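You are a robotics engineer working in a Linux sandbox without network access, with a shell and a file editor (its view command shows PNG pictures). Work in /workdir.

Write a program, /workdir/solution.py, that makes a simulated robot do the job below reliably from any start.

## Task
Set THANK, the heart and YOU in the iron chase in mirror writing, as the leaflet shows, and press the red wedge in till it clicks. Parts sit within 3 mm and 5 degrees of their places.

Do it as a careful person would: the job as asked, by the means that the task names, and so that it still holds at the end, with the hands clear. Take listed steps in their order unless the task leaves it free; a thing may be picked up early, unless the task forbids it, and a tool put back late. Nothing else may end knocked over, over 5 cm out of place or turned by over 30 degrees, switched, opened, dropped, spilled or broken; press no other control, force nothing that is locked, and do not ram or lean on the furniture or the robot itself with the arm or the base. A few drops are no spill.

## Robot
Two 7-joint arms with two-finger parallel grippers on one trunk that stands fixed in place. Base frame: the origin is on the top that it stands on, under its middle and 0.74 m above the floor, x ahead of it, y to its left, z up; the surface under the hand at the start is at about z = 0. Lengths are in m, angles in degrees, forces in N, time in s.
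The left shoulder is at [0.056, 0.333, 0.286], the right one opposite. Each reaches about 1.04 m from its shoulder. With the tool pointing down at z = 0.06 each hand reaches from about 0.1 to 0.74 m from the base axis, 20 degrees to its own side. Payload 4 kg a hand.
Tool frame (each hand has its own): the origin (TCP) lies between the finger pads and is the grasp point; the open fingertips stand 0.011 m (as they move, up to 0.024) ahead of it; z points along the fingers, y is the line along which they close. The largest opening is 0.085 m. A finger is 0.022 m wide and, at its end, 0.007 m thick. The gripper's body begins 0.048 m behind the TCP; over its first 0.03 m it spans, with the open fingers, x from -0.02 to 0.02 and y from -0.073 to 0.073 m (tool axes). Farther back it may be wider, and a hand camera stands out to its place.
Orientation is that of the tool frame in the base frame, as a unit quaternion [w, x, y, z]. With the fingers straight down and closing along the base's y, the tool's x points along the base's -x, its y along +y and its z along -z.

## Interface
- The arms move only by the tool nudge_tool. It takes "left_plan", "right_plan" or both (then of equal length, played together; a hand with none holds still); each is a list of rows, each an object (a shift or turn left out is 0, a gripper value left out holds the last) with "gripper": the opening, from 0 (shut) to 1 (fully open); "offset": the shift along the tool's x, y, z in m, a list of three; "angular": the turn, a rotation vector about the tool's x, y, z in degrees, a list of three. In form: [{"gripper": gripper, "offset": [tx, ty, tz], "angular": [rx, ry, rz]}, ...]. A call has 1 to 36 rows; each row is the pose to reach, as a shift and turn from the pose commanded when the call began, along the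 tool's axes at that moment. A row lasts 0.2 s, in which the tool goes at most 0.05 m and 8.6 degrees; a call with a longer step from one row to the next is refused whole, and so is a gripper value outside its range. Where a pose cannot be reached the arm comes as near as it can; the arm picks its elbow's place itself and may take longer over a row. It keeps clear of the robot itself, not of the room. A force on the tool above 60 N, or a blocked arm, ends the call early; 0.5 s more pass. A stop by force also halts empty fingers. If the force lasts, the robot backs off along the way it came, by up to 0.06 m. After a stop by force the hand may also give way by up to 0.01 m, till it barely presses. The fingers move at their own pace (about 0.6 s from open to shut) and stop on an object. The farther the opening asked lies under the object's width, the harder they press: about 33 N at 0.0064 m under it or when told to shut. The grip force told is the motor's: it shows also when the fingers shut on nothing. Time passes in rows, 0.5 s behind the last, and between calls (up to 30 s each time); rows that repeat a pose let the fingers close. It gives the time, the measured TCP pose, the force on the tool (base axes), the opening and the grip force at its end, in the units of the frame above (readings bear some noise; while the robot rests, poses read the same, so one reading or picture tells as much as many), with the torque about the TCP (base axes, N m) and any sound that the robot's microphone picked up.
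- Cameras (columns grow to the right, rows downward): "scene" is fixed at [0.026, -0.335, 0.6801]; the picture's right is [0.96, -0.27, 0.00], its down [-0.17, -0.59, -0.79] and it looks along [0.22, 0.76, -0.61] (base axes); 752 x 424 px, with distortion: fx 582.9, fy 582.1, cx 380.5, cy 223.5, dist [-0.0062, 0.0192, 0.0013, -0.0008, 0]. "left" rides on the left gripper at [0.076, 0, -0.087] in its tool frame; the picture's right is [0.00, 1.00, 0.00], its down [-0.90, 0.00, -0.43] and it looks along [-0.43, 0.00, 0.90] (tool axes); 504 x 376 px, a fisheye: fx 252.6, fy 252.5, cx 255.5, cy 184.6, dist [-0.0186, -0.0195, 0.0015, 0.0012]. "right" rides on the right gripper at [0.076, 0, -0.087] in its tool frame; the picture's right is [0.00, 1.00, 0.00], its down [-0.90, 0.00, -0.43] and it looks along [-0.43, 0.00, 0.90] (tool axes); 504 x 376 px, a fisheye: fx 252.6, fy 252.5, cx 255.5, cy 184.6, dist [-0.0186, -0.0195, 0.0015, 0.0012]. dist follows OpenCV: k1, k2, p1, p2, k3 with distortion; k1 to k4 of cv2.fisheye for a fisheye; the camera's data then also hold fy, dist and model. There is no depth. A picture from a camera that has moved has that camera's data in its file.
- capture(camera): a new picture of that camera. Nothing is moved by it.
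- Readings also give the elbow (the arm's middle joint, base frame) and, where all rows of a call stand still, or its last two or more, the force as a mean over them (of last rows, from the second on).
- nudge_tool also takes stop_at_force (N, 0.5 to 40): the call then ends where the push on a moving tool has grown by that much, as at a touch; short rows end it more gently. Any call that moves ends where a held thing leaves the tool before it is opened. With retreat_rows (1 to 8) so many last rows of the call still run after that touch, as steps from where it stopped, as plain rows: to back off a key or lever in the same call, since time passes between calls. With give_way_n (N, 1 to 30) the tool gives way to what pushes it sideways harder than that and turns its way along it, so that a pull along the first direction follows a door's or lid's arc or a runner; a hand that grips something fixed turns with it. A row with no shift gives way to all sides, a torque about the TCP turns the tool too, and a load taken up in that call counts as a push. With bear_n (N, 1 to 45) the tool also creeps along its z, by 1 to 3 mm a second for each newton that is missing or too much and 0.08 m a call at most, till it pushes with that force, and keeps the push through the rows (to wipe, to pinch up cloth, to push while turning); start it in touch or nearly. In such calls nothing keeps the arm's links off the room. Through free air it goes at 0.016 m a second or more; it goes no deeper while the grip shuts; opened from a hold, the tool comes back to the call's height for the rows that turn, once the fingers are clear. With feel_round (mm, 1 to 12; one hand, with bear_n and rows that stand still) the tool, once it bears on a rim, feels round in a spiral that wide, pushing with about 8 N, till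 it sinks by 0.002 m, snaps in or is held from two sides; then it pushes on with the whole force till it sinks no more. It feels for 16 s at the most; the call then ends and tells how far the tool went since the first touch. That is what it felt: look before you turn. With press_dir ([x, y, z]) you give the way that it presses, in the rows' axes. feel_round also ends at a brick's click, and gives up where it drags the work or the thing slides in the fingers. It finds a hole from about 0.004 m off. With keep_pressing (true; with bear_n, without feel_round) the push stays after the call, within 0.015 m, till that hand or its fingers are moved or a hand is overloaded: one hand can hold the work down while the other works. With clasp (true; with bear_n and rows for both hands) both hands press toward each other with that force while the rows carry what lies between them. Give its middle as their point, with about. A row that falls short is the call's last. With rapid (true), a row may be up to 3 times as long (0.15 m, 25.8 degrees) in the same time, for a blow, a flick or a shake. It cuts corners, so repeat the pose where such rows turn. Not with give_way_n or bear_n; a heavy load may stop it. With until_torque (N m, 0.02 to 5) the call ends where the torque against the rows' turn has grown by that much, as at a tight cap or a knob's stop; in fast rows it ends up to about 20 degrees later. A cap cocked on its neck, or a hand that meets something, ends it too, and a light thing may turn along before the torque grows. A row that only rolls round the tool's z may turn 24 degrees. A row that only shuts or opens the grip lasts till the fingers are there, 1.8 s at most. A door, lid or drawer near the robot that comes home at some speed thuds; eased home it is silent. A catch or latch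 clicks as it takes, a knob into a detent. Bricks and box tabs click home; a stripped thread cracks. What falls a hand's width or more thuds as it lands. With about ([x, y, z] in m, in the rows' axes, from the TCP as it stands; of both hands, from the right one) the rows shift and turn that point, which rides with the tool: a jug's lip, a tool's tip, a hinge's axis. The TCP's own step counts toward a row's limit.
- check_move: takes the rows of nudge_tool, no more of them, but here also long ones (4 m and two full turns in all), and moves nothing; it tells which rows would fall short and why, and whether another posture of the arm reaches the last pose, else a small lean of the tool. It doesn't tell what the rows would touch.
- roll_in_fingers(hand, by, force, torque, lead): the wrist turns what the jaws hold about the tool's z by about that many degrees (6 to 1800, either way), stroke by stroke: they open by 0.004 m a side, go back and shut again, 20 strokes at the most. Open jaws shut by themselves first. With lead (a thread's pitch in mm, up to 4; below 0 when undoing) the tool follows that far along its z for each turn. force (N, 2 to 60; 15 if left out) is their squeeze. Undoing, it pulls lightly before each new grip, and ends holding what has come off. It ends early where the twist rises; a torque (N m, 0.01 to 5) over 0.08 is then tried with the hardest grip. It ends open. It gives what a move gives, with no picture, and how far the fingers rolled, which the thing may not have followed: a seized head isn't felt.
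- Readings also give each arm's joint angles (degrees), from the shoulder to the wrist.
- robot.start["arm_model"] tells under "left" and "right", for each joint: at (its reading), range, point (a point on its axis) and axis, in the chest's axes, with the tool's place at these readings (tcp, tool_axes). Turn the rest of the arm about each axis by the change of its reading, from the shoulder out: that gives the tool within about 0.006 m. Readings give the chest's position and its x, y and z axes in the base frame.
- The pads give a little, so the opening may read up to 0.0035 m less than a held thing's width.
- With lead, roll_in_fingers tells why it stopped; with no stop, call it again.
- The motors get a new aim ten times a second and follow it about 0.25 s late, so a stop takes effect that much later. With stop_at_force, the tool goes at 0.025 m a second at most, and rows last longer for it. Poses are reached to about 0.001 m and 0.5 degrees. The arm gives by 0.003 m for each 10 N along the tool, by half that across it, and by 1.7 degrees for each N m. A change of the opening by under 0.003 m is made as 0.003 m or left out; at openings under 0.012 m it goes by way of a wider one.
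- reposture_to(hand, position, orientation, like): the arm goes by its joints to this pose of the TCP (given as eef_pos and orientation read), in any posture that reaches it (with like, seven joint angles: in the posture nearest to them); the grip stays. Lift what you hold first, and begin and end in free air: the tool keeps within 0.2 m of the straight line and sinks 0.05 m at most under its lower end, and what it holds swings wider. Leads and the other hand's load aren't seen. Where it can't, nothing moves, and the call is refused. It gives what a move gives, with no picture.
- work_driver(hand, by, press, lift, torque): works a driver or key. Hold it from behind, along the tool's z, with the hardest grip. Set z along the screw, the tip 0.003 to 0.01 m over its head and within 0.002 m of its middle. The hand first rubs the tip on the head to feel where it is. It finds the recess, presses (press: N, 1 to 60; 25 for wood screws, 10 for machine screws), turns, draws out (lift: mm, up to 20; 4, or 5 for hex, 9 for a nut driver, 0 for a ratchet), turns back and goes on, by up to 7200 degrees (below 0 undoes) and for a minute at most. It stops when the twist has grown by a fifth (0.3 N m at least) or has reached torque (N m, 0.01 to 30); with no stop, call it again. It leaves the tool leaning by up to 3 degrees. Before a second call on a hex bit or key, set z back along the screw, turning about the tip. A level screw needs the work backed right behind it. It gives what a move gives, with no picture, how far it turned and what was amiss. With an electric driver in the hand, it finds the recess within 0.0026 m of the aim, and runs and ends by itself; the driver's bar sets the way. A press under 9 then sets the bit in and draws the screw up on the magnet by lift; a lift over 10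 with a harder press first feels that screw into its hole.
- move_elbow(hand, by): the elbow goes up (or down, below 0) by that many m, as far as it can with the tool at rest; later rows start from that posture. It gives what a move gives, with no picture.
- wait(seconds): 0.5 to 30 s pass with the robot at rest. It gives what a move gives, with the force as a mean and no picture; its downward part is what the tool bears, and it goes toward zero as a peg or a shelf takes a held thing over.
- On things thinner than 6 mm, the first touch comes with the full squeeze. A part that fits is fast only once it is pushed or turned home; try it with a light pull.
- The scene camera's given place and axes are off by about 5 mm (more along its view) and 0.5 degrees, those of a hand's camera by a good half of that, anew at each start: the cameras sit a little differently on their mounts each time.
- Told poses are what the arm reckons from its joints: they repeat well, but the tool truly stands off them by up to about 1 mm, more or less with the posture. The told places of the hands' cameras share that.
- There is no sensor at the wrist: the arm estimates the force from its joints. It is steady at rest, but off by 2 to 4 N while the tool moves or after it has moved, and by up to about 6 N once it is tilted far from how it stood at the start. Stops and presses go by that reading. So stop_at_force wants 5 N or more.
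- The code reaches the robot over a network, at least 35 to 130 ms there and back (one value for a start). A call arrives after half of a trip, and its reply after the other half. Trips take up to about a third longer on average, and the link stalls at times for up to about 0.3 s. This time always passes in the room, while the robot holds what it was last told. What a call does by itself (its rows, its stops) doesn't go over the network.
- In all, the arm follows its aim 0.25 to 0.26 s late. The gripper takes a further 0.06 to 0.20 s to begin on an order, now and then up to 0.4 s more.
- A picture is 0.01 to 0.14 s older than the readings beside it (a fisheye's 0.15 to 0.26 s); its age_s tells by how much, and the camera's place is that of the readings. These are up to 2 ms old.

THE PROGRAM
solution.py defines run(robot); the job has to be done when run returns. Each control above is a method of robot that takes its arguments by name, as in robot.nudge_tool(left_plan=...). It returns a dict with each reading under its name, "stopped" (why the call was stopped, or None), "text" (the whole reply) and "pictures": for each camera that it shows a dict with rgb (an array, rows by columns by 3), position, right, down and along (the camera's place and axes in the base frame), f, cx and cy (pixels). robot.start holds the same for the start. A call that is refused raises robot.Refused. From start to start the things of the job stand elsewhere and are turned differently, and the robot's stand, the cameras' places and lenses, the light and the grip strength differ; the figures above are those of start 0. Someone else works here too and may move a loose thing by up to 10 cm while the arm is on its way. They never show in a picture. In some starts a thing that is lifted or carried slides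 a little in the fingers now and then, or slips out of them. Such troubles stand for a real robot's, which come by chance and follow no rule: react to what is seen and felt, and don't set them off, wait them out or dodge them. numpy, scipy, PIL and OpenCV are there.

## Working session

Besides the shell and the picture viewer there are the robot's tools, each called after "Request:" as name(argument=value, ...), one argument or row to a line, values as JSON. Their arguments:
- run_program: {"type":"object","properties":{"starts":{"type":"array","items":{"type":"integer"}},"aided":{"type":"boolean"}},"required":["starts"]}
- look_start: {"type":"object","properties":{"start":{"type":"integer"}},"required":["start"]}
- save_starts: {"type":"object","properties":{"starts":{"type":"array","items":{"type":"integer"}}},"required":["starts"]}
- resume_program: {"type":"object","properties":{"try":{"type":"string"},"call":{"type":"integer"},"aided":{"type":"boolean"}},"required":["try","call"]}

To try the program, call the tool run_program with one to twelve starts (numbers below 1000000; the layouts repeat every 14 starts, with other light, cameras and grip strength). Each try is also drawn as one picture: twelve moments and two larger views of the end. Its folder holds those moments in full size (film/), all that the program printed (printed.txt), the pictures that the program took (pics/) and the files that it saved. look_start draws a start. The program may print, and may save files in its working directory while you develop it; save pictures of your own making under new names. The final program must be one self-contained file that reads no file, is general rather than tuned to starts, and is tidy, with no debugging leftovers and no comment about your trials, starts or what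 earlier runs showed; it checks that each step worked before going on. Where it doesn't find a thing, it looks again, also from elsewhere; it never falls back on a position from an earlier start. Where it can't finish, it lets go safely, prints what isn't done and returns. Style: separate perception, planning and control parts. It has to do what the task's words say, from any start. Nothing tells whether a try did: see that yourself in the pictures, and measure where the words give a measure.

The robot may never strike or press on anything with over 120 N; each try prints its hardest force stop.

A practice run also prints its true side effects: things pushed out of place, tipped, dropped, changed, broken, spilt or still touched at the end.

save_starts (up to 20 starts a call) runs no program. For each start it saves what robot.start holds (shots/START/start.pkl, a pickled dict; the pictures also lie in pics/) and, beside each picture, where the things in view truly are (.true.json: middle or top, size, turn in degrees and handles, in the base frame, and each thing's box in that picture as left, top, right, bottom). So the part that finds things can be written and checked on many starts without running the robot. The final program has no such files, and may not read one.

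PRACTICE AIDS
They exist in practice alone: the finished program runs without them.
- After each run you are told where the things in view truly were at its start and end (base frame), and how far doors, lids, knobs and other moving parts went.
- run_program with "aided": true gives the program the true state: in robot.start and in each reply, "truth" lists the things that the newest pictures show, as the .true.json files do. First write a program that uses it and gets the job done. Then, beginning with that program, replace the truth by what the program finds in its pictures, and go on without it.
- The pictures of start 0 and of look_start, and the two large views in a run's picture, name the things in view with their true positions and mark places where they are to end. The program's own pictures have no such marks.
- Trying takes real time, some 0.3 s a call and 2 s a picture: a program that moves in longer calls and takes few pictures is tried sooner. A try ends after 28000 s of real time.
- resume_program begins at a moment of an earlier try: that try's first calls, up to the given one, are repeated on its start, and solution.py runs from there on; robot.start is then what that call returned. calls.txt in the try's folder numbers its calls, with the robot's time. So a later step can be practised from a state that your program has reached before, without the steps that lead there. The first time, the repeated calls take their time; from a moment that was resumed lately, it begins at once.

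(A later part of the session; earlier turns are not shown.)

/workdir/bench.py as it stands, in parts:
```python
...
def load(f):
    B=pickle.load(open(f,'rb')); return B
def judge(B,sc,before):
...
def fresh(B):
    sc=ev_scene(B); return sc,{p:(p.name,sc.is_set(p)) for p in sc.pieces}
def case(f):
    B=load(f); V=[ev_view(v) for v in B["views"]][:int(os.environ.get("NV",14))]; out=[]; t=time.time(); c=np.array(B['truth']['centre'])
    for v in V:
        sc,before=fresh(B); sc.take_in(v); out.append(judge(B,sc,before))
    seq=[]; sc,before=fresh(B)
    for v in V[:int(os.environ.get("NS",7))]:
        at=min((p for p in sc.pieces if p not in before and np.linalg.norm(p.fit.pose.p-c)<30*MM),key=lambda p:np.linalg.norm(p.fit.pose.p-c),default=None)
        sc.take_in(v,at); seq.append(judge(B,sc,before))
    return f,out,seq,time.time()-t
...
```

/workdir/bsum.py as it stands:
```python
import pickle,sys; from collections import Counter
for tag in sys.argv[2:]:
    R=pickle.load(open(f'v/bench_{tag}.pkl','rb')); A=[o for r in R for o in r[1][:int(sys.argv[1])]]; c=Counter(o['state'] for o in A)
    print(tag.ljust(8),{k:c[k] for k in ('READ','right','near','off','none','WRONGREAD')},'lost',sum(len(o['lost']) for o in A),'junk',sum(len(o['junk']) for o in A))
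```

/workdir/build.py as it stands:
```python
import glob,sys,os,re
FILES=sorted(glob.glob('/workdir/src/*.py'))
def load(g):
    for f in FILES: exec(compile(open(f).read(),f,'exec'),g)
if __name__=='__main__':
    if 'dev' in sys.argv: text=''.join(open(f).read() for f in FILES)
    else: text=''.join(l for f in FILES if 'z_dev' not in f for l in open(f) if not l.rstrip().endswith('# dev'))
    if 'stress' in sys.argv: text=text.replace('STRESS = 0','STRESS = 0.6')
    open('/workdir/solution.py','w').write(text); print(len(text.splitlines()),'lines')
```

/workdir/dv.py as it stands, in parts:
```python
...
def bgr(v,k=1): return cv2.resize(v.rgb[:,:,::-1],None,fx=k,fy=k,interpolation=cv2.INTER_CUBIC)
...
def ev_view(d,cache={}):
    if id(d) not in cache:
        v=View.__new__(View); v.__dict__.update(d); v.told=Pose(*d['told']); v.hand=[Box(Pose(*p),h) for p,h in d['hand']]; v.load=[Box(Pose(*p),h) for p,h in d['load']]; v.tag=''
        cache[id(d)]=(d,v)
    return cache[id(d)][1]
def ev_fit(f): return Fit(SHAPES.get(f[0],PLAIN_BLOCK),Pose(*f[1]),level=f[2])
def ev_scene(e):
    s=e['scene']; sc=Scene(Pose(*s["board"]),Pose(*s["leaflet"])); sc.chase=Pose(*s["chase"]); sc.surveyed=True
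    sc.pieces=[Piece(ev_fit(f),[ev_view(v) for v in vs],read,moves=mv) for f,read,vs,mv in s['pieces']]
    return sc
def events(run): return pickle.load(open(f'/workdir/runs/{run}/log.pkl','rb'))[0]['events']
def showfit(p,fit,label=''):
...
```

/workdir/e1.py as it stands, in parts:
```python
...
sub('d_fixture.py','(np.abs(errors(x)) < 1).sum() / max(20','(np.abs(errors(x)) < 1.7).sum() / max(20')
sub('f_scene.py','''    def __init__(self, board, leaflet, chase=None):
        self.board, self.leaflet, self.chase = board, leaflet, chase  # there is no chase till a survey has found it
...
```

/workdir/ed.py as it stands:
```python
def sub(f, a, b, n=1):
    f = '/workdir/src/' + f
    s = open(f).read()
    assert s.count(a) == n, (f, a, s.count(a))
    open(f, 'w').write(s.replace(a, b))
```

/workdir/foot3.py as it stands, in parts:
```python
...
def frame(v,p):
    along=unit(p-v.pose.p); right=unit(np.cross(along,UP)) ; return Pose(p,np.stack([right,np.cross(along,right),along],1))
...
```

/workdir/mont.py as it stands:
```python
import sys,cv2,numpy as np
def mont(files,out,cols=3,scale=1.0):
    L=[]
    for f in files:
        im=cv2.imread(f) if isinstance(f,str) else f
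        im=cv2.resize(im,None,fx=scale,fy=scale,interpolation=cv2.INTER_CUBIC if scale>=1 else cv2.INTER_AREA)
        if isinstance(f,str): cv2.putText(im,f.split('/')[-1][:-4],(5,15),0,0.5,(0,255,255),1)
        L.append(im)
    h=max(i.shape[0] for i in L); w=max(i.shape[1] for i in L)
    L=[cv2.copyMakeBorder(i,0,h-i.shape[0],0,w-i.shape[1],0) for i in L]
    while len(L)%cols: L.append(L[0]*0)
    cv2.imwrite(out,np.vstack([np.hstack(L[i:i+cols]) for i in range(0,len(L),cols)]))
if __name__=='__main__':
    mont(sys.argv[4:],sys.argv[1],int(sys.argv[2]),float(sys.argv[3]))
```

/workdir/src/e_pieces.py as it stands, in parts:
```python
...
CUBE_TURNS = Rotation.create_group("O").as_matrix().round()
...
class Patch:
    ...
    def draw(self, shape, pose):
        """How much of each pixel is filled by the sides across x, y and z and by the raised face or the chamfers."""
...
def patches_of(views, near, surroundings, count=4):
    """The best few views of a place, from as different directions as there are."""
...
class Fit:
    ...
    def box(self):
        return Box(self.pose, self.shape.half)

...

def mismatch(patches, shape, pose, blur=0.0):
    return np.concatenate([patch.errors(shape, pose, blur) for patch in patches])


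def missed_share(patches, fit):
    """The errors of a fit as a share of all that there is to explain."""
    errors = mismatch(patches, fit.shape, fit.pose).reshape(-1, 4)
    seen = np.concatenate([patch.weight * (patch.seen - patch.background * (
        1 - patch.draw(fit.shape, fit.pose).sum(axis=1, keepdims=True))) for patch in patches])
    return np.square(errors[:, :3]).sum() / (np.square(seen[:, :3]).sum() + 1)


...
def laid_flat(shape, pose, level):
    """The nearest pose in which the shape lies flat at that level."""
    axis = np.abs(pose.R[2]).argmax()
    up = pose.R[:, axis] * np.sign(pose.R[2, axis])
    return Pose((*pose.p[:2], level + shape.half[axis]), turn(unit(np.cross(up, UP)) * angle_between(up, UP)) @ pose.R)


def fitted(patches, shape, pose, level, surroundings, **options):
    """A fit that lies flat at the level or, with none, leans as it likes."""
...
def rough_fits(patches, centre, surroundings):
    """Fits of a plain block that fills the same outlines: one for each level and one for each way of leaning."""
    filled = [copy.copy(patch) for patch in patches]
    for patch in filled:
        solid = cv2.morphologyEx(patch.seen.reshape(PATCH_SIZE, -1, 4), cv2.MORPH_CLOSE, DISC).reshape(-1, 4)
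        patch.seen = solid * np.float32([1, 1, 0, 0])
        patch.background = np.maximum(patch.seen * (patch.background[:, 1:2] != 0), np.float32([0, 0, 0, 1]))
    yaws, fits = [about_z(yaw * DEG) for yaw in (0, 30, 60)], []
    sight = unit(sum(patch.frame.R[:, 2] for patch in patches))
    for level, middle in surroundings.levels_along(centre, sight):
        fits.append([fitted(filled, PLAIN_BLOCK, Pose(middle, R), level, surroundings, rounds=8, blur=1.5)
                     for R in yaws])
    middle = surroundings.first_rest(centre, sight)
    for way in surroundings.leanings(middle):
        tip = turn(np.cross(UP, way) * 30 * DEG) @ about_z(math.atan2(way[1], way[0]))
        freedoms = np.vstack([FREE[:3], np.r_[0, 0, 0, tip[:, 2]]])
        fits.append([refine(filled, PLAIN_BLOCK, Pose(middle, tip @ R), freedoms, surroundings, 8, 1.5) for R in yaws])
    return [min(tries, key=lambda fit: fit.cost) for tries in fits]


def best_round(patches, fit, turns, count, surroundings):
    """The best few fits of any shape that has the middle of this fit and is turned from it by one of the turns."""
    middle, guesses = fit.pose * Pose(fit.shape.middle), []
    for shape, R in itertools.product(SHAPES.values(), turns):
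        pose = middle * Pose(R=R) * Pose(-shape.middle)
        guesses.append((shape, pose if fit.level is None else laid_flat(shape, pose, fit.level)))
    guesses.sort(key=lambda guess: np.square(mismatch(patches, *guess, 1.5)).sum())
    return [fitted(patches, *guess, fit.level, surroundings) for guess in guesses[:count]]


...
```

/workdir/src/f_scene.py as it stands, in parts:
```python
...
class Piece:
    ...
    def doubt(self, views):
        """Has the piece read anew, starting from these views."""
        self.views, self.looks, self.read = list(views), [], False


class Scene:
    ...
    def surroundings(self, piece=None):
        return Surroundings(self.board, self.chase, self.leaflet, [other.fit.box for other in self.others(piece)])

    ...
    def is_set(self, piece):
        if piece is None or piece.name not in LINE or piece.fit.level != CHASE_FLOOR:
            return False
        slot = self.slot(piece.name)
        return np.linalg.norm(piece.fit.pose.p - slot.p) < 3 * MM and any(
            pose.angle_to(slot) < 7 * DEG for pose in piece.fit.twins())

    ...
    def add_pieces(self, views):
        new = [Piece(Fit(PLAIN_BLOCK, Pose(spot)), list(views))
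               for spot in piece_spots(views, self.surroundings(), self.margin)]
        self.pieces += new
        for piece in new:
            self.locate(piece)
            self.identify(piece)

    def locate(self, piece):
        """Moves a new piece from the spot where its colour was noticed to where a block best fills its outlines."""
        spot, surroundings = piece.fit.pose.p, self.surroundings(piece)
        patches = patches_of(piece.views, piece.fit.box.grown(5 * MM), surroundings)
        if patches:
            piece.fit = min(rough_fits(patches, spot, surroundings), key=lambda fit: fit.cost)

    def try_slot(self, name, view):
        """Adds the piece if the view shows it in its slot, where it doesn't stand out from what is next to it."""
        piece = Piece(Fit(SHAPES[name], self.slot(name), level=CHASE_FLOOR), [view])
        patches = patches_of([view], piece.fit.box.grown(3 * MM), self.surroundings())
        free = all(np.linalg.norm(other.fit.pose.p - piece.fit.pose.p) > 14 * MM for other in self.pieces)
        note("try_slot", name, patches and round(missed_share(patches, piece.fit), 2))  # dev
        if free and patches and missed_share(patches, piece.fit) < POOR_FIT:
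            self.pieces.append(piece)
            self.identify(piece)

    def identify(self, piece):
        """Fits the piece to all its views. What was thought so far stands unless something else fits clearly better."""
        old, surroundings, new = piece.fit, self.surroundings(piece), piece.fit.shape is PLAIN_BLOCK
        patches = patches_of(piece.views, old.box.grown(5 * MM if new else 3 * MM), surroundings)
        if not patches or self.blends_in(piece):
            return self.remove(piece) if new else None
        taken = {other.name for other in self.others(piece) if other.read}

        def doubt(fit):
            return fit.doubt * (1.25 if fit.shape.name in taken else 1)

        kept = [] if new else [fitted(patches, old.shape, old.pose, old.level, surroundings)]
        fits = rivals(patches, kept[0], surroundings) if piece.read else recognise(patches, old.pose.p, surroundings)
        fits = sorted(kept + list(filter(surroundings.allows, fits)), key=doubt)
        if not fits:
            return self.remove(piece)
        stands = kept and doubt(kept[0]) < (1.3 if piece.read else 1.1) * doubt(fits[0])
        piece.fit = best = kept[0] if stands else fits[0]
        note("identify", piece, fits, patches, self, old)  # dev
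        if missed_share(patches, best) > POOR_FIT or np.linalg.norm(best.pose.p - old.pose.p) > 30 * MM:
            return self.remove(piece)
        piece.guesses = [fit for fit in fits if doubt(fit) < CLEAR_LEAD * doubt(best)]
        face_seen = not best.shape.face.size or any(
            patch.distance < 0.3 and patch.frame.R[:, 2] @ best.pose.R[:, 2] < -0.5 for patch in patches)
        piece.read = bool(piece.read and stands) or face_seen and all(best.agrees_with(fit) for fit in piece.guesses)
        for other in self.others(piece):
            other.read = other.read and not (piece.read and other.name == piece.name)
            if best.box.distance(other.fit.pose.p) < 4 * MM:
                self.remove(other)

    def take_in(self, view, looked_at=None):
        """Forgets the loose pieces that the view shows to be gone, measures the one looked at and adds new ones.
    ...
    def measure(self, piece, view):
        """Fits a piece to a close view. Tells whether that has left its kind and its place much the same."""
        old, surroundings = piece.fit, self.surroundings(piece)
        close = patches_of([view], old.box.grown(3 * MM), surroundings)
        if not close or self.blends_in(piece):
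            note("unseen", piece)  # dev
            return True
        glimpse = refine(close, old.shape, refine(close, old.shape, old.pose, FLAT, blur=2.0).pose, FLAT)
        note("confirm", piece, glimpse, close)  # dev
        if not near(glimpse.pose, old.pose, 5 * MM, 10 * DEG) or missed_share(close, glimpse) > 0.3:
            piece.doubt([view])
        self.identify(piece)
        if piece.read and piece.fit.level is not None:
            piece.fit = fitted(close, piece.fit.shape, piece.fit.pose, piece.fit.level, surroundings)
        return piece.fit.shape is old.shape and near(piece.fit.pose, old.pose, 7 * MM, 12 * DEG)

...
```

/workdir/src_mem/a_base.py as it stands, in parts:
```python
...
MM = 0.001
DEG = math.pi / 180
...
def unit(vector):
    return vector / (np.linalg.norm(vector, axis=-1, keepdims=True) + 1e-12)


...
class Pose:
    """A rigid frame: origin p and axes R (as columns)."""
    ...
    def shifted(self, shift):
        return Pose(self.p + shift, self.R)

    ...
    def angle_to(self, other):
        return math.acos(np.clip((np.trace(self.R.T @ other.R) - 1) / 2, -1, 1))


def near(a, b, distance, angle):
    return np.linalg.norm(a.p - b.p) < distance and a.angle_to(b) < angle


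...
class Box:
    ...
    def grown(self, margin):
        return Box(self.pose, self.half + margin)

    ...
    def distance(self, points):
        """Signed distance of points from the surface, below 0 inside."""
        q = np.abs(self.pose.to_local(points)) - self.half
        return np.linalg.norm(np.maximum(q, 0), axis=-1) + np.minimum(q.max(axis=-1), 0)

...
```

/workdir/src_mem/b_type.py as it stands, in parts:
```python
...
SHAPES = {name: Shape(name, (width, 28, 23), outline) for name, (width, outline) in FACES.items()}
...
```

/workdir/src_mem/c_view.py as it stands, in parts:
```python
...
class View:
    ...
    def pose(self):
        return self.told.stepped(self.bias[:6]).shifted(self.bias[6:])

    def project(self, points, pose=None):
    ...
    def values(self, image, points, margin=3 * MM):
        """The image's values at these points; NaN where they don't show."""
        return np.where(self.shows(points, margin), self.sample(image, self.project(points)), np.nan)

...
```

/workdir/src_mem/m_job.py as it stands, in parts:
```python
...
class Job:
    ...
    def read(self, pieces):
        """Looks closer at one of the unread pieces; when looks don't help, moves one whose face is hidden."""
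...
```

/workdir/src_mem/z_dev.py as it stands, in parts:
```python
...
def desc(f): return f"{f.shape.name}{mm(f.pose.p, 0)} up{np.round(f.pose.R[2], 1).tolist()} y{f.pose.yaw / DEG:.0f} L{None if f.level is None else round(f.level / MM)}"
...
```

```bash
cd /workdir; export OMP_NUM_THREADS=1 OPENBLAS_NUM_THREADS=1; cat > b3.py <<'EOF'
# b3.py cases : search failure or ambiguity? rough fits against the true pose
from bench import *
import bench
def cube_angle(a,b): return min(Pose(R=a.R@R).angle_to(b) for R in CUBE_TURNS)/DEG
def one(a):
    f,i=a; B=load(f); 
    if i>=len(B['views']) or not B['fit']: return ''
    v=ev_view(B['views'][i]); sc,before=fresh(B); T=ev_fit(B['fit']); G=identify_globals=Scene.identify.__globals__; rec={}
    orig=G['rough_fits']
    def rf(p,c,s):
        r=orig(p,c,s)
        if np.linalg.norm(c-T.pose.p)<0.04: rec.update(r=r,p=p,s=s,c=c)
        return r
    G['rough_fits']=rf
    try: sc.take_in(v)
    finally: G['rough_fits']=orig
    o=judge(B,sc,before)
    if not rec: return f"{f[10:-4]} {i} {o['state']} no rough"
    t=fitted(rec['p'],T.shape,T.pose,T.level,rec['s']); new=[round(p.fit.doubt) for p in sc.pieces if p not in before]
    return f"{f[10:-4]} {i} {o['state']} L{T.level} true{t.doubt:.0f} m{missed_share(rec['p'],t):.2f} found{new} c{np.linalg.norm(rec['c']-T.pose.p)*1e3:.0f} | "+' '.join(f"[{'-' if r.level is None else round(r.level*1e3)} c{r.cost:.0f} d{np.linalg.norm(r.pose.p-T.pose.p)*1e3:.0f} a{cube_angle(r.pose,T.pose):.0f}]" for r in sorted(rec['r'],key=lambda r:r.cost))
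if __name__=='__main__':
    A=[(f'bench/027_{k}.pkl',i) for k in sys.argv[1:] for i in range(4)]
    with Pool(2) as p:
        for s in p.imap(one,A):
            if s: print(s,flush=True)
EOF
time python3 b3.py 14_H 14_K 14_N 14_T 20_A 20_H 20_U 21_H 21_N 21_O 23_H 23_K 23_N 14_U 23_O
```

```text
14_H 0 off LNone true13 m0.02 found[10] c7 | [14 c12 d7 a26] [- c12 d6 a4] [25 c14 d8 a26] [- c26 d7 a34]
14_H 1 near LNone true38 m0.02 found[51] c5 | [- c25 d4 a5] [25 c34 d7 a26] [14 c41 d9 a27] [- c50 d7 a39] [- c57 d5 a35]
14_H 2 near LNone true14 m0.01 found[14] c7 | [- c13 d4 a5] [- c15 d8 a34] [25 c25 d12 a26] [14 c34 d6 a26]
14_H 3 near LNone true37 m0.02 found[82] c6 | [25 c47 d6 a26] [- c48 d6 a22] [14 c57 d7 a26] [- c75 d12 a48]
14_K 0 READ LNone true14 m0.02 found[14] c1 | [- c18 d4 a19] [- c35 d1 a21] [25 c48 d5 a43] [14 c71 d8 a42]
14_K 1 WRONGREAD LNone true100 m0.10 found[84] c12 | [- c69 d14 a21] [- c70 d9 a26] [28 c74 d11 a42] [- c75 d11 a22] [25 c78 d6 a42] [14 c105 d11 a43]
14_K 2 near LNone true38 m0.04 found[40] c4 | [- c29 d3 a15] [- c32 d4 a23] [14 c36 d7 a41] [25 c38 d6 a41]
14_N 0 near LNone true29 m0.03 found[74] c17 | [- c43 d11 a56] [- c72 d5 a4] [25 c87 d6 a41] [14 c119 d8 a42]
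14_N 1 right LNone true32 m0.04 found[31] c1 | [- c43 d3 a11] [- c64 d5 a45] [25 c108 d8 a50] [14 c110 d9 a52]
14_N 2 none no rough
14_N 3 READ LNone true19 m0.05 found[17] c4 | [25 c63 d5 a34] [14 c72 d9 a34] [- c84 d2 a46] [- c89 d4 a7]
14_T 0 off LNone true12 m0.02 found[47] c4 | [- c29 d4 a30] [25 c41 d7 a26] [14 c41 d5 a26] [- c60 d3 a59]
14_T 1 near LNone true20 m0.04 found[94] c13 | [- c39 d3 a44] [- c41 d2 a49] [25 c44 d12 a33] [14 c52 d6 a45]
14_T 2 near LNone true23 m0.05 found[69] c14 | [- c39 d3 a32] [25 c48 d14 a27] [- c58 d3 a54] [14 c60 d6 a30]
14_T 3 READ LNone true7 m0.01 found[7] c4 | [14 c42 d5 a26] [- c47 d3 a47] [25 c51 d6 a26] [- c62 d4 a32]
20_A 0 near L0.014000000000000002 true5 m0.01 found[9] c4 | [14 c7 d4 a4] [25 c12 d8 a1] [- c14 d3 a30] [- c18 d6 a31]
20_A 1 off L0.014000000000000002 true37 m0.03 found[34] c4 | [25 c37 d8 a3] [14 c40 d6 a0] [- c47 d7 a30] [- c47 d5 a30] [- c65 d16 a31]
20_A 2 off L0.014000000000000002 true34 m0.06 found[52] c10 | [25 c19 d10 a3] [14 c25 d7 a2] [- c37 d8 a31] [- c39 d19 a35]
20_A 3 near L0.014000000000000002 true43 m0.04 found[60] c1 | [- c30 d1 a30] [14 c35 d4 a3] [- c50 d3 a30] [25 c52 d9 a2] [- c52 d4 a30]
20_H 0 near LNone true9 m0.01 found[17] c3 | [- c15 d3 a43] [25 c34 d6 a36] [- c44 d1 a36] [14 c46 d6 a36]
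20_H 1 near LNone true36 m0.02 found[36] c6 | [- c51 d3 a46] [- c52 d2 a27] [25 c54 d6 a48] [14 c68 d8 a54]
20_H 2 near LNone true27 m0.02 found[23] c5 | [- c35 d5 a42] [14 c48 d17 a35] [- c50 d11 a31] [25 c86 d16 a35]
20_H 3 near LNone true30 m0.02 found[25] c9 | [25 c52 d8 a43] [- c53 d7 a45] [- c57 d3 a42] [14 c66 d10 a49]
20_U 0 none LNone true70 m0.06 found[127] c27 | [- c43 d25 a45] [37 c44 d29 a48] [- c51 d34 a17] [- c55 d32 a35] [25 c71 d18 a52] [14 c80 d11 a36]
20_U 1 off LNone true40 m0.10 found[56] c3 | [- c38 d30 a39] [- c41 d22 a13] [- c47 d18 a56] [14 c50 d11 a36] [25 c53 d19 a36] [- c65 d22 a41] [37 c67 d48 a36]
20_U 2 near LNone true29 m0.04 found[33] c4 | [- c23 d3 a6] [- c34 d4 a25] [25 c50 d9 a36] [- c51 d6 a52] [14 c64 d8 a52]
20_U 3 near LNone true53 m0.02 found[52] c3 | [- c38 d3 a8] [- c55 d9 a25] [- c61 d8 a46] [14 c64 d7 a36] [25 c82 d7 a36]
21_H 0 near L0.014000000000000002 true8 m0.02 found[9] c3 | [14 c7 d3 a2] [25 c12 d9 a0] [- c17 d3 a30] [- c24 d6 a30]
21_H 1 off L0.014000000000000002 true31 m0.02 found[47] c8 | [14 c25 d8 a0] [25 c28 d9 a2] [- c42 d20 a30] [- c45 d7 a30] [- c52 d5 a30]
21_H 2 off L0.014000000000000002 true48 m0.21 found[52] c3 | [- c25 d5 a30] [14 c25 d3 a23] [25 c26 d14 a9] [- c39 d18 a31]
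21_H 3 off L0.014000000000000002 true69 m0.32 found[48] c9 | [- c24 d8 a40] [- c28 d5 a30] [14 c39 d23 a10] [25 c40 d12 a15] [- c44 d10 a30]
21_N 0 near LNone true13 m0.02 found[25] c5 | [- c35 d3 a18] [- c38 d4 a22] [25 c56 d7 a46] [14 c82 d7 a52]
21_N 1 READ LNone true22 m0.02 found[23] c3 | [- c74 d3 a17] [- c76 d4 a16] [25 c129 d6 a58] [14 c163 d7 a58]
21_N 2 READ LNone true12 m0.03 found[14] c6 | [25 c31 d6 a45] [- c33 d1 a16] [14 c51 d7 a45] [- c77 d3 a25]
21_N 3 near LNone true14 m0.02 found[18] c6 | [- c13 d3 a16] [- c30 d9 a17] [25 c33 d12 a45] [14 c36 d6 a45]
21_O 0 near LNone true25 m0.03 found[33] c3 | [- c30 d3 a13] [- c32 d4 a20] [25 c48 d6 a60] [14 c61 d8 a49]
21_O 1 near LNone true45 m0.02 found[40] c8 | [- c31 d10 a12] [- c33 d9 a20] [25 c47 d16 a41] [14 c78 d9 a41]
21_O 2 none no rough
21_O 3 READ LNone true57 m0.09 found[57] c2 | [- c71 d1 a14] [25 c82 d6 a41] [- c85 d5 a36] [14 c119 d10 a41]
23_H 0 none LNone true7 m0.02 found[] c7 | [- c22 d23 a1] [- c27 d23 a37] [37 c33 d19 a35] [- c43 d19 a47] [25 c71 d7 a38] [14 c75 d7 a37]
23_H 1 off LNone true38 m0.04 found[50] c2 | [- c30 d4 a1] [- c39 d2 a30] [25 c56 d6 a31] [- c63 d12 a47] [14 c86 d7 a31]
23_H 2 none LNone true91 m0.10 found[128] c29 | [- c37 d32 a18] [37 c42 d29 a32] [- c43 d32 a4] [- c77 d29 a31] [25 c79 d13 a35] [14 c84 d6 a36]
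23_H 3 near LNone true28 m0.04 found[34] c3 | [- c22 d3 a1] [- c28 d4 a29] [25 c31 d5 a31] [14 c49 d7 a31] [- c63 d17 a51]
23_K 0 right L0.014000000000000002 true9 m0.02 found[8] c3 | [14 c4 d3 a1] [25 c9 d8 a2] [- c13 d2 a31] [- c18 d5 a30]
23_K 1 near L0.014000000000000002 true36 m0.02 found[55] c9 | [25 c32 d9 a1] [14 c41 d6 a0] [- c42 d4 a30] [- c72 d6 a30] [- c73 d15 a30]
23_K 2 near L0.014000000000000002 true34 m0.05 found[31] c10 | [25 c31 d10 a2] [- c39 d6 a30] [- c49 d14 a38] [14 c59 d8 a1]
23_K 3 off L0.014000000000000002 true12 m0.02 found[20] c8 | [14 c6 d8 a1] [25 c27 d10 a3] [- c29 d14 a32] [- c38 d5 a40] [37 c48 d29 a5] [- c54 d31 a30]
23_N 0 near LNone true36 m0.02 found[63] c13 | [- c32 d13 a58] [- c34 d19 a44] [- c41 d2 a13] [25 c58 d7 a56] [14 c78 d7 a53]
23_N 1 READ LNone true29 m0.02 found[29] c3 | [- c53 d3 a19] [- c62 d13 a52] [25 c70 d6 a43] [- c86 d8 a20] [14 c118 d7 a45]
23_N 2 off LNone true29 m0.02 found[45] c4 | [- c25 d3 a13] [25 c29 d7 a43] [- c32 d13 a18] [- c35 d12 a48] [14 c40 d7 a43]
14_U 0 right L0.009000000000000001 true10 m0.02 found[10] c4 | [9 c7 d4 a2]
14_U 1 off L0.009000000000000001 true21 m0.03 found[33] c7 | [9 c18 d6 a1]
14_U 2 off L0.009000000000000001 true29 m0.05 found[34] c6 | [9 c21 d7 a0]
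14_U 3 off L0.009000000000000001 true25 m0.04 found[37] c7 | [9 c21 d7 a0]
23_O 0 off L0.009000000000000001 true19 m0.05 found[21] c7 | [9 c10 d6 a9]
23_O 1 right L0.009000000000000001 true23 m0.04 found[19] c3 | [9 c21 d3 a0]
23_O 2 off L0.009000000000000001 true35 m0.05 found[53] c7 | [9 c26 d7 a2]
23_O 3 off L0.009000000000000001 true51 m0.05 found[56] c8 | [9 c30 d7 a6] [- c51 d14 a31]
real	2m26.601s
user	4m33.664s
sys	0m0.500s
```

```bash
cd /workdir; export OMP_NUM_THREADS=1 OPENBLAS_NUM_THREADS=1; python3 - <<'EOF'
from ed import sub
s=open('src/f_scene.py').read()
a=s.index("            self.locate(piece)\n"); b=s.index("    def try_slot")
s=s[:a]+"            self.identify(piece)\n\n"+s[b:]
open('src/f_scene.py','w').write(s)
sub('f_scene.py','''            if best.box.distance(other.fit.pose.p) < 4 * MM:''','''            if best.box.distance(other.fit.pose.p) < 4 * MM and not self.is_set(other):''')
sub('e_pieces.py','''    middle, guesses = fit.pose * Pose(fit.shape.middle), []
    for shape, R in itertools.product(SHAPES.values(), turns):
        pose = middle * Pose(R=R) * Pose(-shape.middle)
        guesses.append((shape, pose if fit.level is None else laid_flat(shape, pose, fit.level)))
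''','''    middle, sight, guesses = fit.pose * Pose(fit.shape.middle), line_of_sight(patches), []
    for shape, R in itertools.product(SHAPES.values(), turns):
        pose = middle * Pose(R=R) * Pose(-shape.middle)
        if fit.level is not None:
            pose = pose.shifted(sight * (laid_flat(shape, pose, fit.level).p - pose.p)[2] / sight[2])
        guesses.append((shape, pose))
''')
sub('e_pieces.py','''    sight = unit(sum(patch.frame.R[:, 2] for patch in patches))
''','''    sight = line_of_sight(patches)
''')
sub('e_pieces.py','''def mismatch(patches''','''def line_of_sight(patches):
    return unit(sum(patch.frame.R[:, 2] for patch in patches))


def mismatch(patches''')
EOF
time NV=4 NS=0 timeout 570 python3 bench.py v3 >/dev/null; python3 bsum.py 4 base v1 v2 v3
```

```text
base     {'READ': 14, 'right': 20, 'near': 32, 'off': 40, 'none': 8, 'WRONGREAD': 3} lost 2 junk 2
v1       {'READ': 19, 'right': 28, 'near': 35, 'off': 21, 'none': 11, 'WRONGREAD': 3} lost 1 junk 2
v2       {'READ': 18, 'right': 27, 'near': 39, 'off': 24, 'none': 8, 'WRONGREAD': 1} lost 0 junk 4
v3       {'READ': 18, 'right': 28, 'near': 42, 'off': 14, 'none': 12, 'WRONGREAD': 3} lost 1 junk 2
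real	3m40.890s
user	6m1.322s
sys	0m0.833s
```

```bash
cd /workdir; export OMP_NUM_THREADS=1 OPENBLAS_NUM_THREADS=1; python3 - <<'EOF'
from ed import sub
sub('f_scene.py','''        if not near(glimpse.pose, old.pose, 5 * MM, 10 * DEG) or missed_share(close, glimpse) > 0.3:
            piece.doubt([view])''','''        if piece.read and (not near(glimpse.pose, old.pose, 5 * MM, 10 * DEG) or missed_share(close, glimpse) > 0.3):
            piece.doubt([view])''')
EOF
grep -n -A28 "DROP: ('U'" runs/027_start20/log.txt | cut -c1-190; grep -c " gone:" runs/027_*/log.txt; grep -h " gone:" runs/027_start{14,21,23,26}/log.txt
```

```text
433:1360 DROP: ('U', np.str_('slot'), [-2.0, -11.0, 0.0], -1)
434-1360 action: --- U pieces wSETHANKhYO
435-1366 identify: E[246.0, 374.0, 28.0] up[0.0, 1.0, 0.0] y-7 L14 n1 miss0.14 rival S 1.01
436-1366 action: --- U pieces wSETHANKhYOE?
437-1370 confirm: E d[5.0, 0.0, 0.7] r[0.0, 8.9, 0.0] miss0.19 vis0.47
438-1370 identify: E[251.0, 372.0, 28.0] up[0.0, 1.0, 0.0] y-2 L14 n1 miss0.19 rival Y 0.91
439-1370 action: --- O pieces wSETHANKhYE?
440-1382 identify: E[246.0, 376.0, 56.0] up[0.0, -1.0, 0.0] y89 L42 n1 miss0.30 rival E 1.00
441-1382 identify: T[257.0, 354.0, 52.0] up[1.0, 0.0, 0.0] y0 L42 n1 miss0.58 rival T 1.00
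442-1382 action: --- O pieces wSETHANKhYE?
443-1401 confirm: E d[0.3, 0.0, -0.6] r[0.0, -2.8, 0.0] miss0.35 vis0.82
444-1401 identify: U[242.0, 367.0, 39.0] up[-0.6, -0.6, 0.5] y177 LNone n1 miss0.12 rival U 1.34
445-1401 identify: U[263.0, 397.0, 26.0] up[0.0, 0.0, 1.0] y-124 L14 n1 miss0.33 rival E 0.93
446-1401 action: --- O pieces wSETHANKhYU?U?
447-1408 confirm: U d[5.6, 3.2, 0.0] r[0.0, 0.0, -47.6] miss0.71 vis1.00
448-1408 identify: O[259.0, 375.0, 28.0] up[0.0, 1.0, 0.0] y-1 L14 n1 miss0.46 rival O 1.14
449-1408 identify: U[255.0, 380.0, 26.0] up[0.0, 0.0, 1.0] y-75 L14 n1 miss0.26 rival U 1.24
450-1408 identify: O[256.0, 358.0, 26.0] up[0.0, 0.0, 1.0] y91 L14 n1 miss0.13 rival U 1.57
451-1408 action: --- U pieces wSETHANKhYU?O
452-1421 confirm: U d[-3.8, 2.7, 0.0] r[0.0, 0.0, -27.0] miss0.34 vis0.68
453-1421 identify: U[256.0, 384.0, 26.0] up[0.0, 0.0, 1.0] y-100 L14 n1 miss0.35 rival E 0.75
454-1421 identify: T[256.0, 373.0, 48.0] up[0.0, 0.0, 1.0] y5 L37 n1 miss0.23 rival T 1.00
455-1421 action: --- U pieces wSETHANKhYU?O
456-1436 confirm: U d[2.3, -4.0, 0.0] r[0.0, 0.0, 3.6] miss0.60 vis0.89
457-1436 identify: U[256.0, 392.0, 35.0] up[-0.5, 0.7, 0.5] y116 LNone n1 miss0.18 rival E 1.07
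458-1436 action: --- U pieces wSETHANKhYU?O
459-1441 confirm: U d[-2.8, 0.3, -3.3] r[-4.8, 5.7, 4.6] miss0.28 vis0.91
460-1441 identify: U[254.0, 387.0, 33.0] up[-0.6, 0.6, 0.5] y119 LNone n2 miss0.22 rival A 0.97
461-1441 action: --- U pieces wSETHANKhYU?O
runs/027_start14/log.txt:1
runs/027_start17/log.txt:6
runs/027_start20/log.txt:15
runs/027_start21/log.txt:0
runs/027_start23/log.txt:3
runs/027_start26/log.txt:0
708 gone: K[278.0, 46.0, 20.0] up[-0.0, -0.0, 1.0] y-30 L9 0.17
129 gone: heart[351.0, 167.0, 20.0] up[0.0, 0.0, 1.0] y-71 L9 0.16
330 gone: E[259.0, 202.0, 56.0] up[0.6, 0.5, 0.7] y-173 LNone 0.16
357 gone: heart[242.0, 214.0, 40.0] up[0.5, 0.5, -0.7] y-117 LNone 0.16
```

```bash
cd /workdir; export OMP_NUM_THREADS=1 OPENBLAS_NUM_THREADS=1; sed -i 's/    for v in V:$/    for v in V[:int(os.environ.get("N1",14))]:/' bench.py; time N1=0 timeout 570 python3 bench.py s3
```

```text
027_14_A                                                    | R R                        6s
027_14_H                                                    | o n n R R                  28s
027_14_K                                                    | R R R                      7s
027_14_N                                                    | - r r R R                  31s
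027_14_T                                                    | n R R R R                  23s
027_14_U                                                    | r r r r r r r              21s
027_14_heart                                                | o r r r                    33s
027_17_H                                                    | - - - - - - -              24s
027_17_T                                                    | r R R                      5s
027_20_A                                                    | o r r r r r                68s
027_20_H                                                    | n r r r r                  53s
027_20_K                                                    | n r r r                    11s
027_20_N                                                    | W! R! R!                   10s
027_20_U                                                    | o n r r r r R              79s
027_20_Y                                                    | r r r r                    14s
027_21_A                                                    | r r r                      7s
027_21_H                                                    | n n r r r r                61s
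027_21_K                                                    | n n n                      16s
027_21_N                                                    | o R R R                    16s
027_21_O                                                    | n r R R R                  23s
027_21_U                                                    | n n n r r r                15s
027_21_Y                                                    | R R                        6s
027_21_wedge                                                | r r R R                    7s
027_23_H                                                    | R R R R R R R              20s
027_23_K                                                    | n n r r r r r              54s
027_23_N                                                    | R R R                      8s
027_23_O                                                    | r r r r r                  12s
027_23_T                                                    | R R?j                      3s
027_23_Y                                                    | R R                        5s
027_23_wedge                                                | r r r                      5s
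027_26_A                                                    | R R                        7s
027_26_K                                                    | n n r r                    14s
027_26_O                                                    | n R R R                    6s
027_26_T                                                    | r r                        10s
{} lost 0 junk 0
{'READ': 47, 'off': 5, 'near': 20, 'none': 8, 'right': 63, 'WRONGREAD': 1} lost 3 junk 1
real	5m58.250s
user	10m40.861s
sys	0m1.540s
```

```bash
cd /workdir; export OMP_NUM_THREADS=1 OPENBLAS_NUM_THREADS=1; python3 b2.py 17_H:0,1,2,3,4,5,6,7,8,9 20_N:0 21_K:1; grep -h " gone:" runs/027_start{17,20}/log.txt
```

```text
17_H 1 none 0   dist 0.21 slope 26
17_H 2 none 0   dist 0.24 slope 37
17_H 4 none 0   dist 0.16 slope 21
17_H 6 none 0   dist 0.14 slope 34
17_H 8 none 0   dist 0.21 slope 25
17_H 9 none 0   dist 0.24 slope 37
17_H 0 none 0   dist 0.19 slope 18
17_H 3 none 0   dist 0.15 slope 42
17_H 5 none 0   dist 0.20 slope 17
17_H 7 none 0   dist 0.18 slope 15
20_N 0 WRONGREAD 1.0 H[261.0, 274.0, 31.0] up[0.0, 0.7, 0.8] y-88 LNone spot[3.0, 3.0, -14.0] true 7 found [28] dist 0.22 slope 18
21_K 1 near 1.8 T[253.0, 218.0, 33.0] up[-0.1, -0.6, -0.8] y85 LNone spot[-1.0, -12.0, -14.0] true 28 found [33] dist 0.16 slope 32
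283 gone: K[262.0, 231.0, 26.0] up[0.0, 0.0, 1.0] y129 L14 0.16
298 gone: E[252.0, 182.0, 37.0] up[0.0, 0.0, 1.0] y-35 L25 0.21
364 gone: E[248.0, 230.0, 26.0] up[0.0, 0.0, 1.0] y-146 L14 0.16
384 gone: A[247.0, 248.0, 26.0] up[0.0, 0.0, 1.0] y54 L14 0.16
435 gone: T[262.0, 249.0, 26.0] up[0.0, 0.0, 1.0] y-58 L14 0.15
498 gone: T[262.0, 249.0, 26.0] up[0.0, 0.0, 1.0] y-59 L14 0.15
376 gone: H[244.0, 104.0, 20.0] up[0.0, -0.0, 1.0] y-90 L9 0.15
1464 gone: U[253.0, 381.0, 32.0] up[0.0, -0.6, 0.8] y-91 LNone 0.16
1482 gone: U[253.0, 381.0, 32.0] up[-0.0, -0.6, 0.8] y-90 LNone 0.16
1522 gone: E[250.0, 382.0, 26.0] up[0.0, 0.0, 1.0] y-2 L14 0.15
1599 gone: U[253.0, 381.0, 32.0] up[0.0, -0.6, 0.8] y-92 LNone 0.16
1611 gone: E[247.0, 381.0, 28.0] up[0.0, -1.0, 0.0] y-45 L14 0.15
1691 gone: E[251.0, 395.0, 34.0] up[-1.0, 0.0, 0.0] y0 L25 0.15
1765 gone: A[249.0, 379.0, 26.0] up[0.0, 0.0, 1.0] y7 L14 0.15
1782 gone: K[247.0, 381.0, 26.0] up[0.0, 0.0, 1.0] y-3 L14 0.15
1832 gone: U[249.0, 378.0, 24.0] up[1.0, 0.0, 0.0] y0 L14 0.15
1863 gone: E[244.0, 395.0, 39.0] up[0.0, 1.0, 0.0] y-10 L25 0.15
1869 gone: E[250.0, 402.0, 26.0] up[0.0, 0.0, 1.0] y28 L14 0.22
1885 gone: K[248.0, 375.0, 26.0] up[0.0, 0.0, 1.0] y-7 L14 0.15
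1899 gone: K[250.0, 372.0, 26.0] up[0.0, 0.0, 1.0] y21 L14 0.15
1954 gone: Y[253.0, 376.0, 26.0] up[0.0, 0.0, 1.0] y-135 L14 0.15
```

View /workdir/v/b2.png

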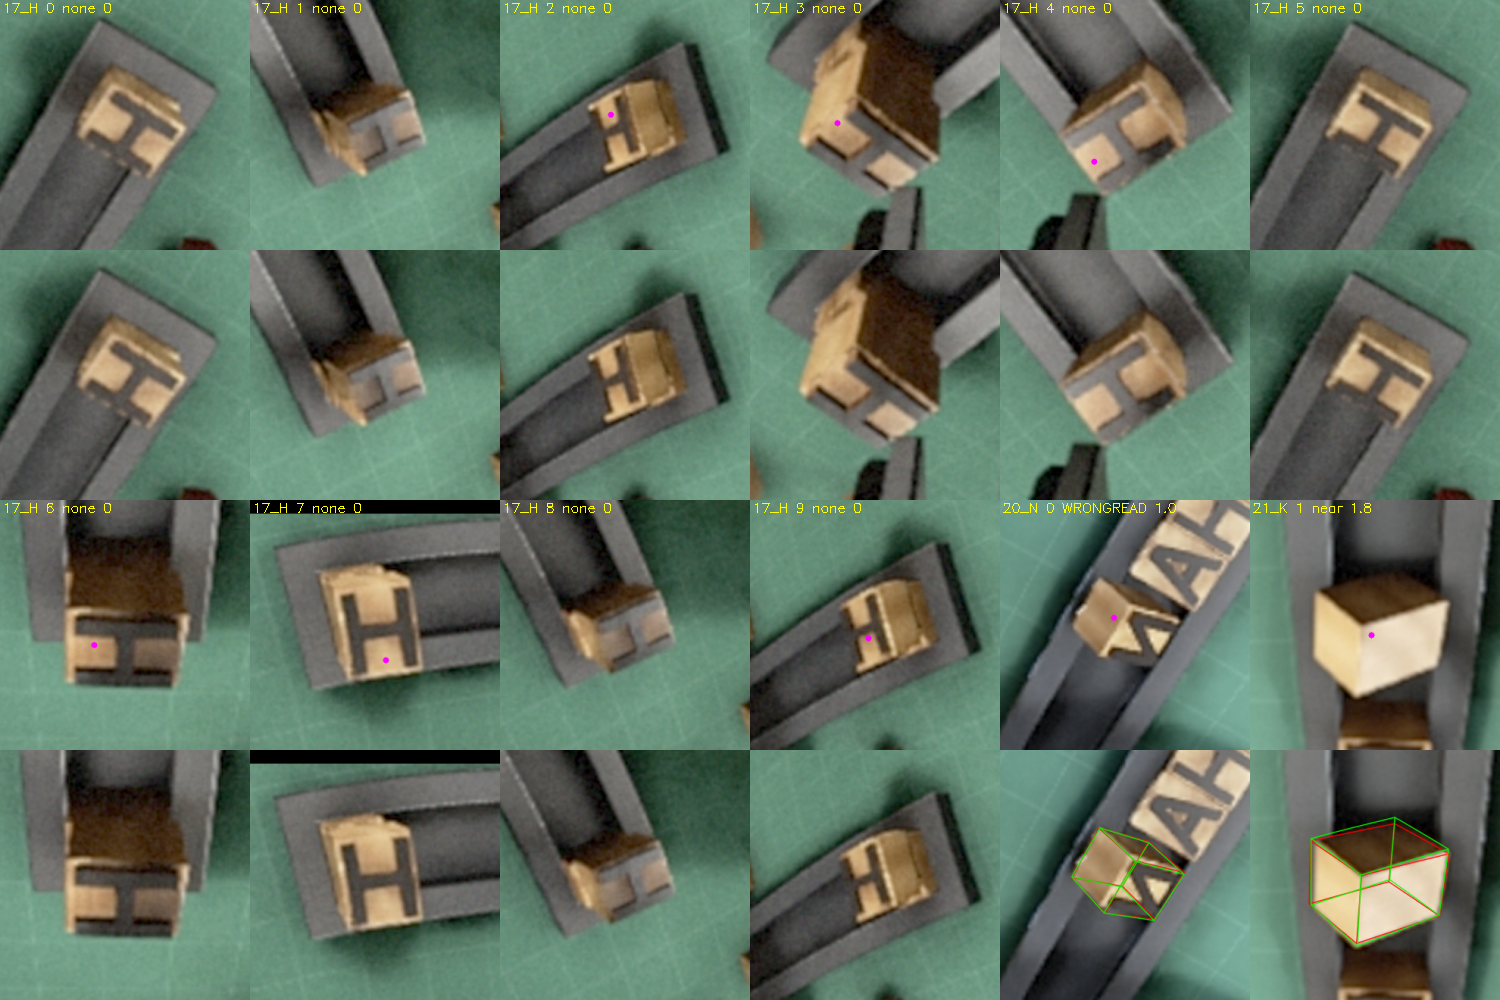

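```bash
cd /workdir; export OMP_NUM_THREADS=1 OPENBLAS_NUM_THREADS=1; python3 - <<'EOF'
import sys; sys.path.insert(0,'/workdir')
from dv import *
G=[]
for r in ('14','17','20','23'):
    G+=[dict(e,run=r) for e in events('027_start'+r) if e['kind']=='gone']
pickle.dump(G,open('v/gone.pkl','wb')); ims=[]
for e in [e for e in G if e['run']=='20'][1:7]:
    sc=ev_scene(e); p=sc.pieces[e['index']]; v=ev_view(e['views'][0]); P=patches_of([v],p.fit.box.grown(3*MM),sc.surroundings(p))[0]
    sides=P.draw(p.fit.shape,p.fit.pose)[:,:3].T*P.weight[:,1]/(0.4*P.worth); print(e['t'],desc(p.fit),sides.sum(axis=1),sides@P.seen[:,1],P.visible)
    im=bgr(v); x,y=np.int32(v.project(p.fit.pose.p)); print(v.rgb[y-6:y+7:6,x-12:x+13:6].reshape(-1,3).tolist())
    ims.append(np.vstack([showfit(P,p.fit,str(int(e['t']))),cv2.resize(im,(234,175),interpolation=cv2.INTER_AREA)]))
cv2.imwrite('v/g.png',np.hstack(ims))
EOF
```

```text
1463.7 U[253.0, 381.0, 32.0] up[0.0, -0.6, 0.8] y-91 LNone [  0.     0.   367.29] [ 0.    0.   40.21] 0.99329334
[[67, 75, 84], [102, 90, 82], [101, 89, 81], [101, 94, 87], [90, 100, 110], [64, 70, 79], [107, 96, 86], [96, 85, 77], [99, 92, 86], [87, 96, 108], [63, 70, 79], [90, 82, 73], [81, 72, 66], [81, 76, 74], [81, 91, 100]]
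1481.6 U[253.0, 381.0, 32.0] up[-0.0, -0.6, 0.8] y-90 LNone [  0.    0.  356.6] [ 0.    0.   46.09] 0.98717356
[[56, 63, 72], [86, 75, 68], [92, 79, 69], [97, 85, 74], [76, 85, 97], [55, 62, 71], [91, 80, 69], [90, 76, 66], [92, 81, 73], [68, 77, 88], [52, 58, 67], [75, 67, 59], [72, 64, 57], [71, 65, 60], [69, 77, 88]]
1521.5 E[250.0, 382.0, 26.0] up[0.0, 0.0, 1.0] y-2 L14 [208.    0.  145.6] [5.26 0.   9.44] 0.93417716
[[69, 77, 82], [94, 92, 88], [106, 96, 88], [101, 93, 84], [103, 111, 118], [68, 76, 80], [97, 94, 90], [101, 92, 85], [98, 91, 83], [102, 112, 120], [65, 73, 78], [92, 88, 83], [98, 89, 83], [89, 83, 78], [96, 106, 114]]
1598.9 U[253.0, 381.0, 32.0] up[0.0, -0.6, 0.8] y-92 LNone [  0.     0.   351.29] [ 0.    0.   34.23] 0.9930986
[[68, 76, 83], [101, 89, 81], [106, 93, 84], [94, 88, 84], [89, 99, 109], [64, 72, 78], [104, 94, 84], [100, 88, 80], [101, 95, 90], [87, 97, 107], [60, 68, 74], [97, 88, 79], [90, 80, 73], [85, 80, 76], [82, 93, 102]]
1610.8 E[247.0, 381.0, 28.0] up[0.0, -1.0, 0.0] y-45 L14 [  0.   252.79  59.52] [ 0.   25.28 16.69] 0.908989
[[26, 11, 5], [27, 11, 3], [38, 29, 24], [87, 94, 103], [109, 121, 132], [32, 15, 4], [31, 16, 5], [23, 25, 28], [101, 113, 126], [90, 85, 81], [50, 32, 12], [72, 60, 51], [87, 95, 104], [77, 78, 80], [77, 71, 66]]
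1690.9 E[251.0, 395.0, 34.0] up[-1.0, 0.0, 0.0] y0 L25 [296.39  56.63  58.08] [63.74  8.69 17.08] 0.9020045
[[2, 1, 1], [4, 1, 2], [27, 19, 15], [36, 39, 38], [67, 61, 51], [3, 3, 3], [2, 1, 1], [2, 2, 1], [52, 45, 36], [36, 39, 37], [15, 16, 17], [2, 2, 2], [2, 2, 1], [50, 37, 23], [80, 65, 50]]
```

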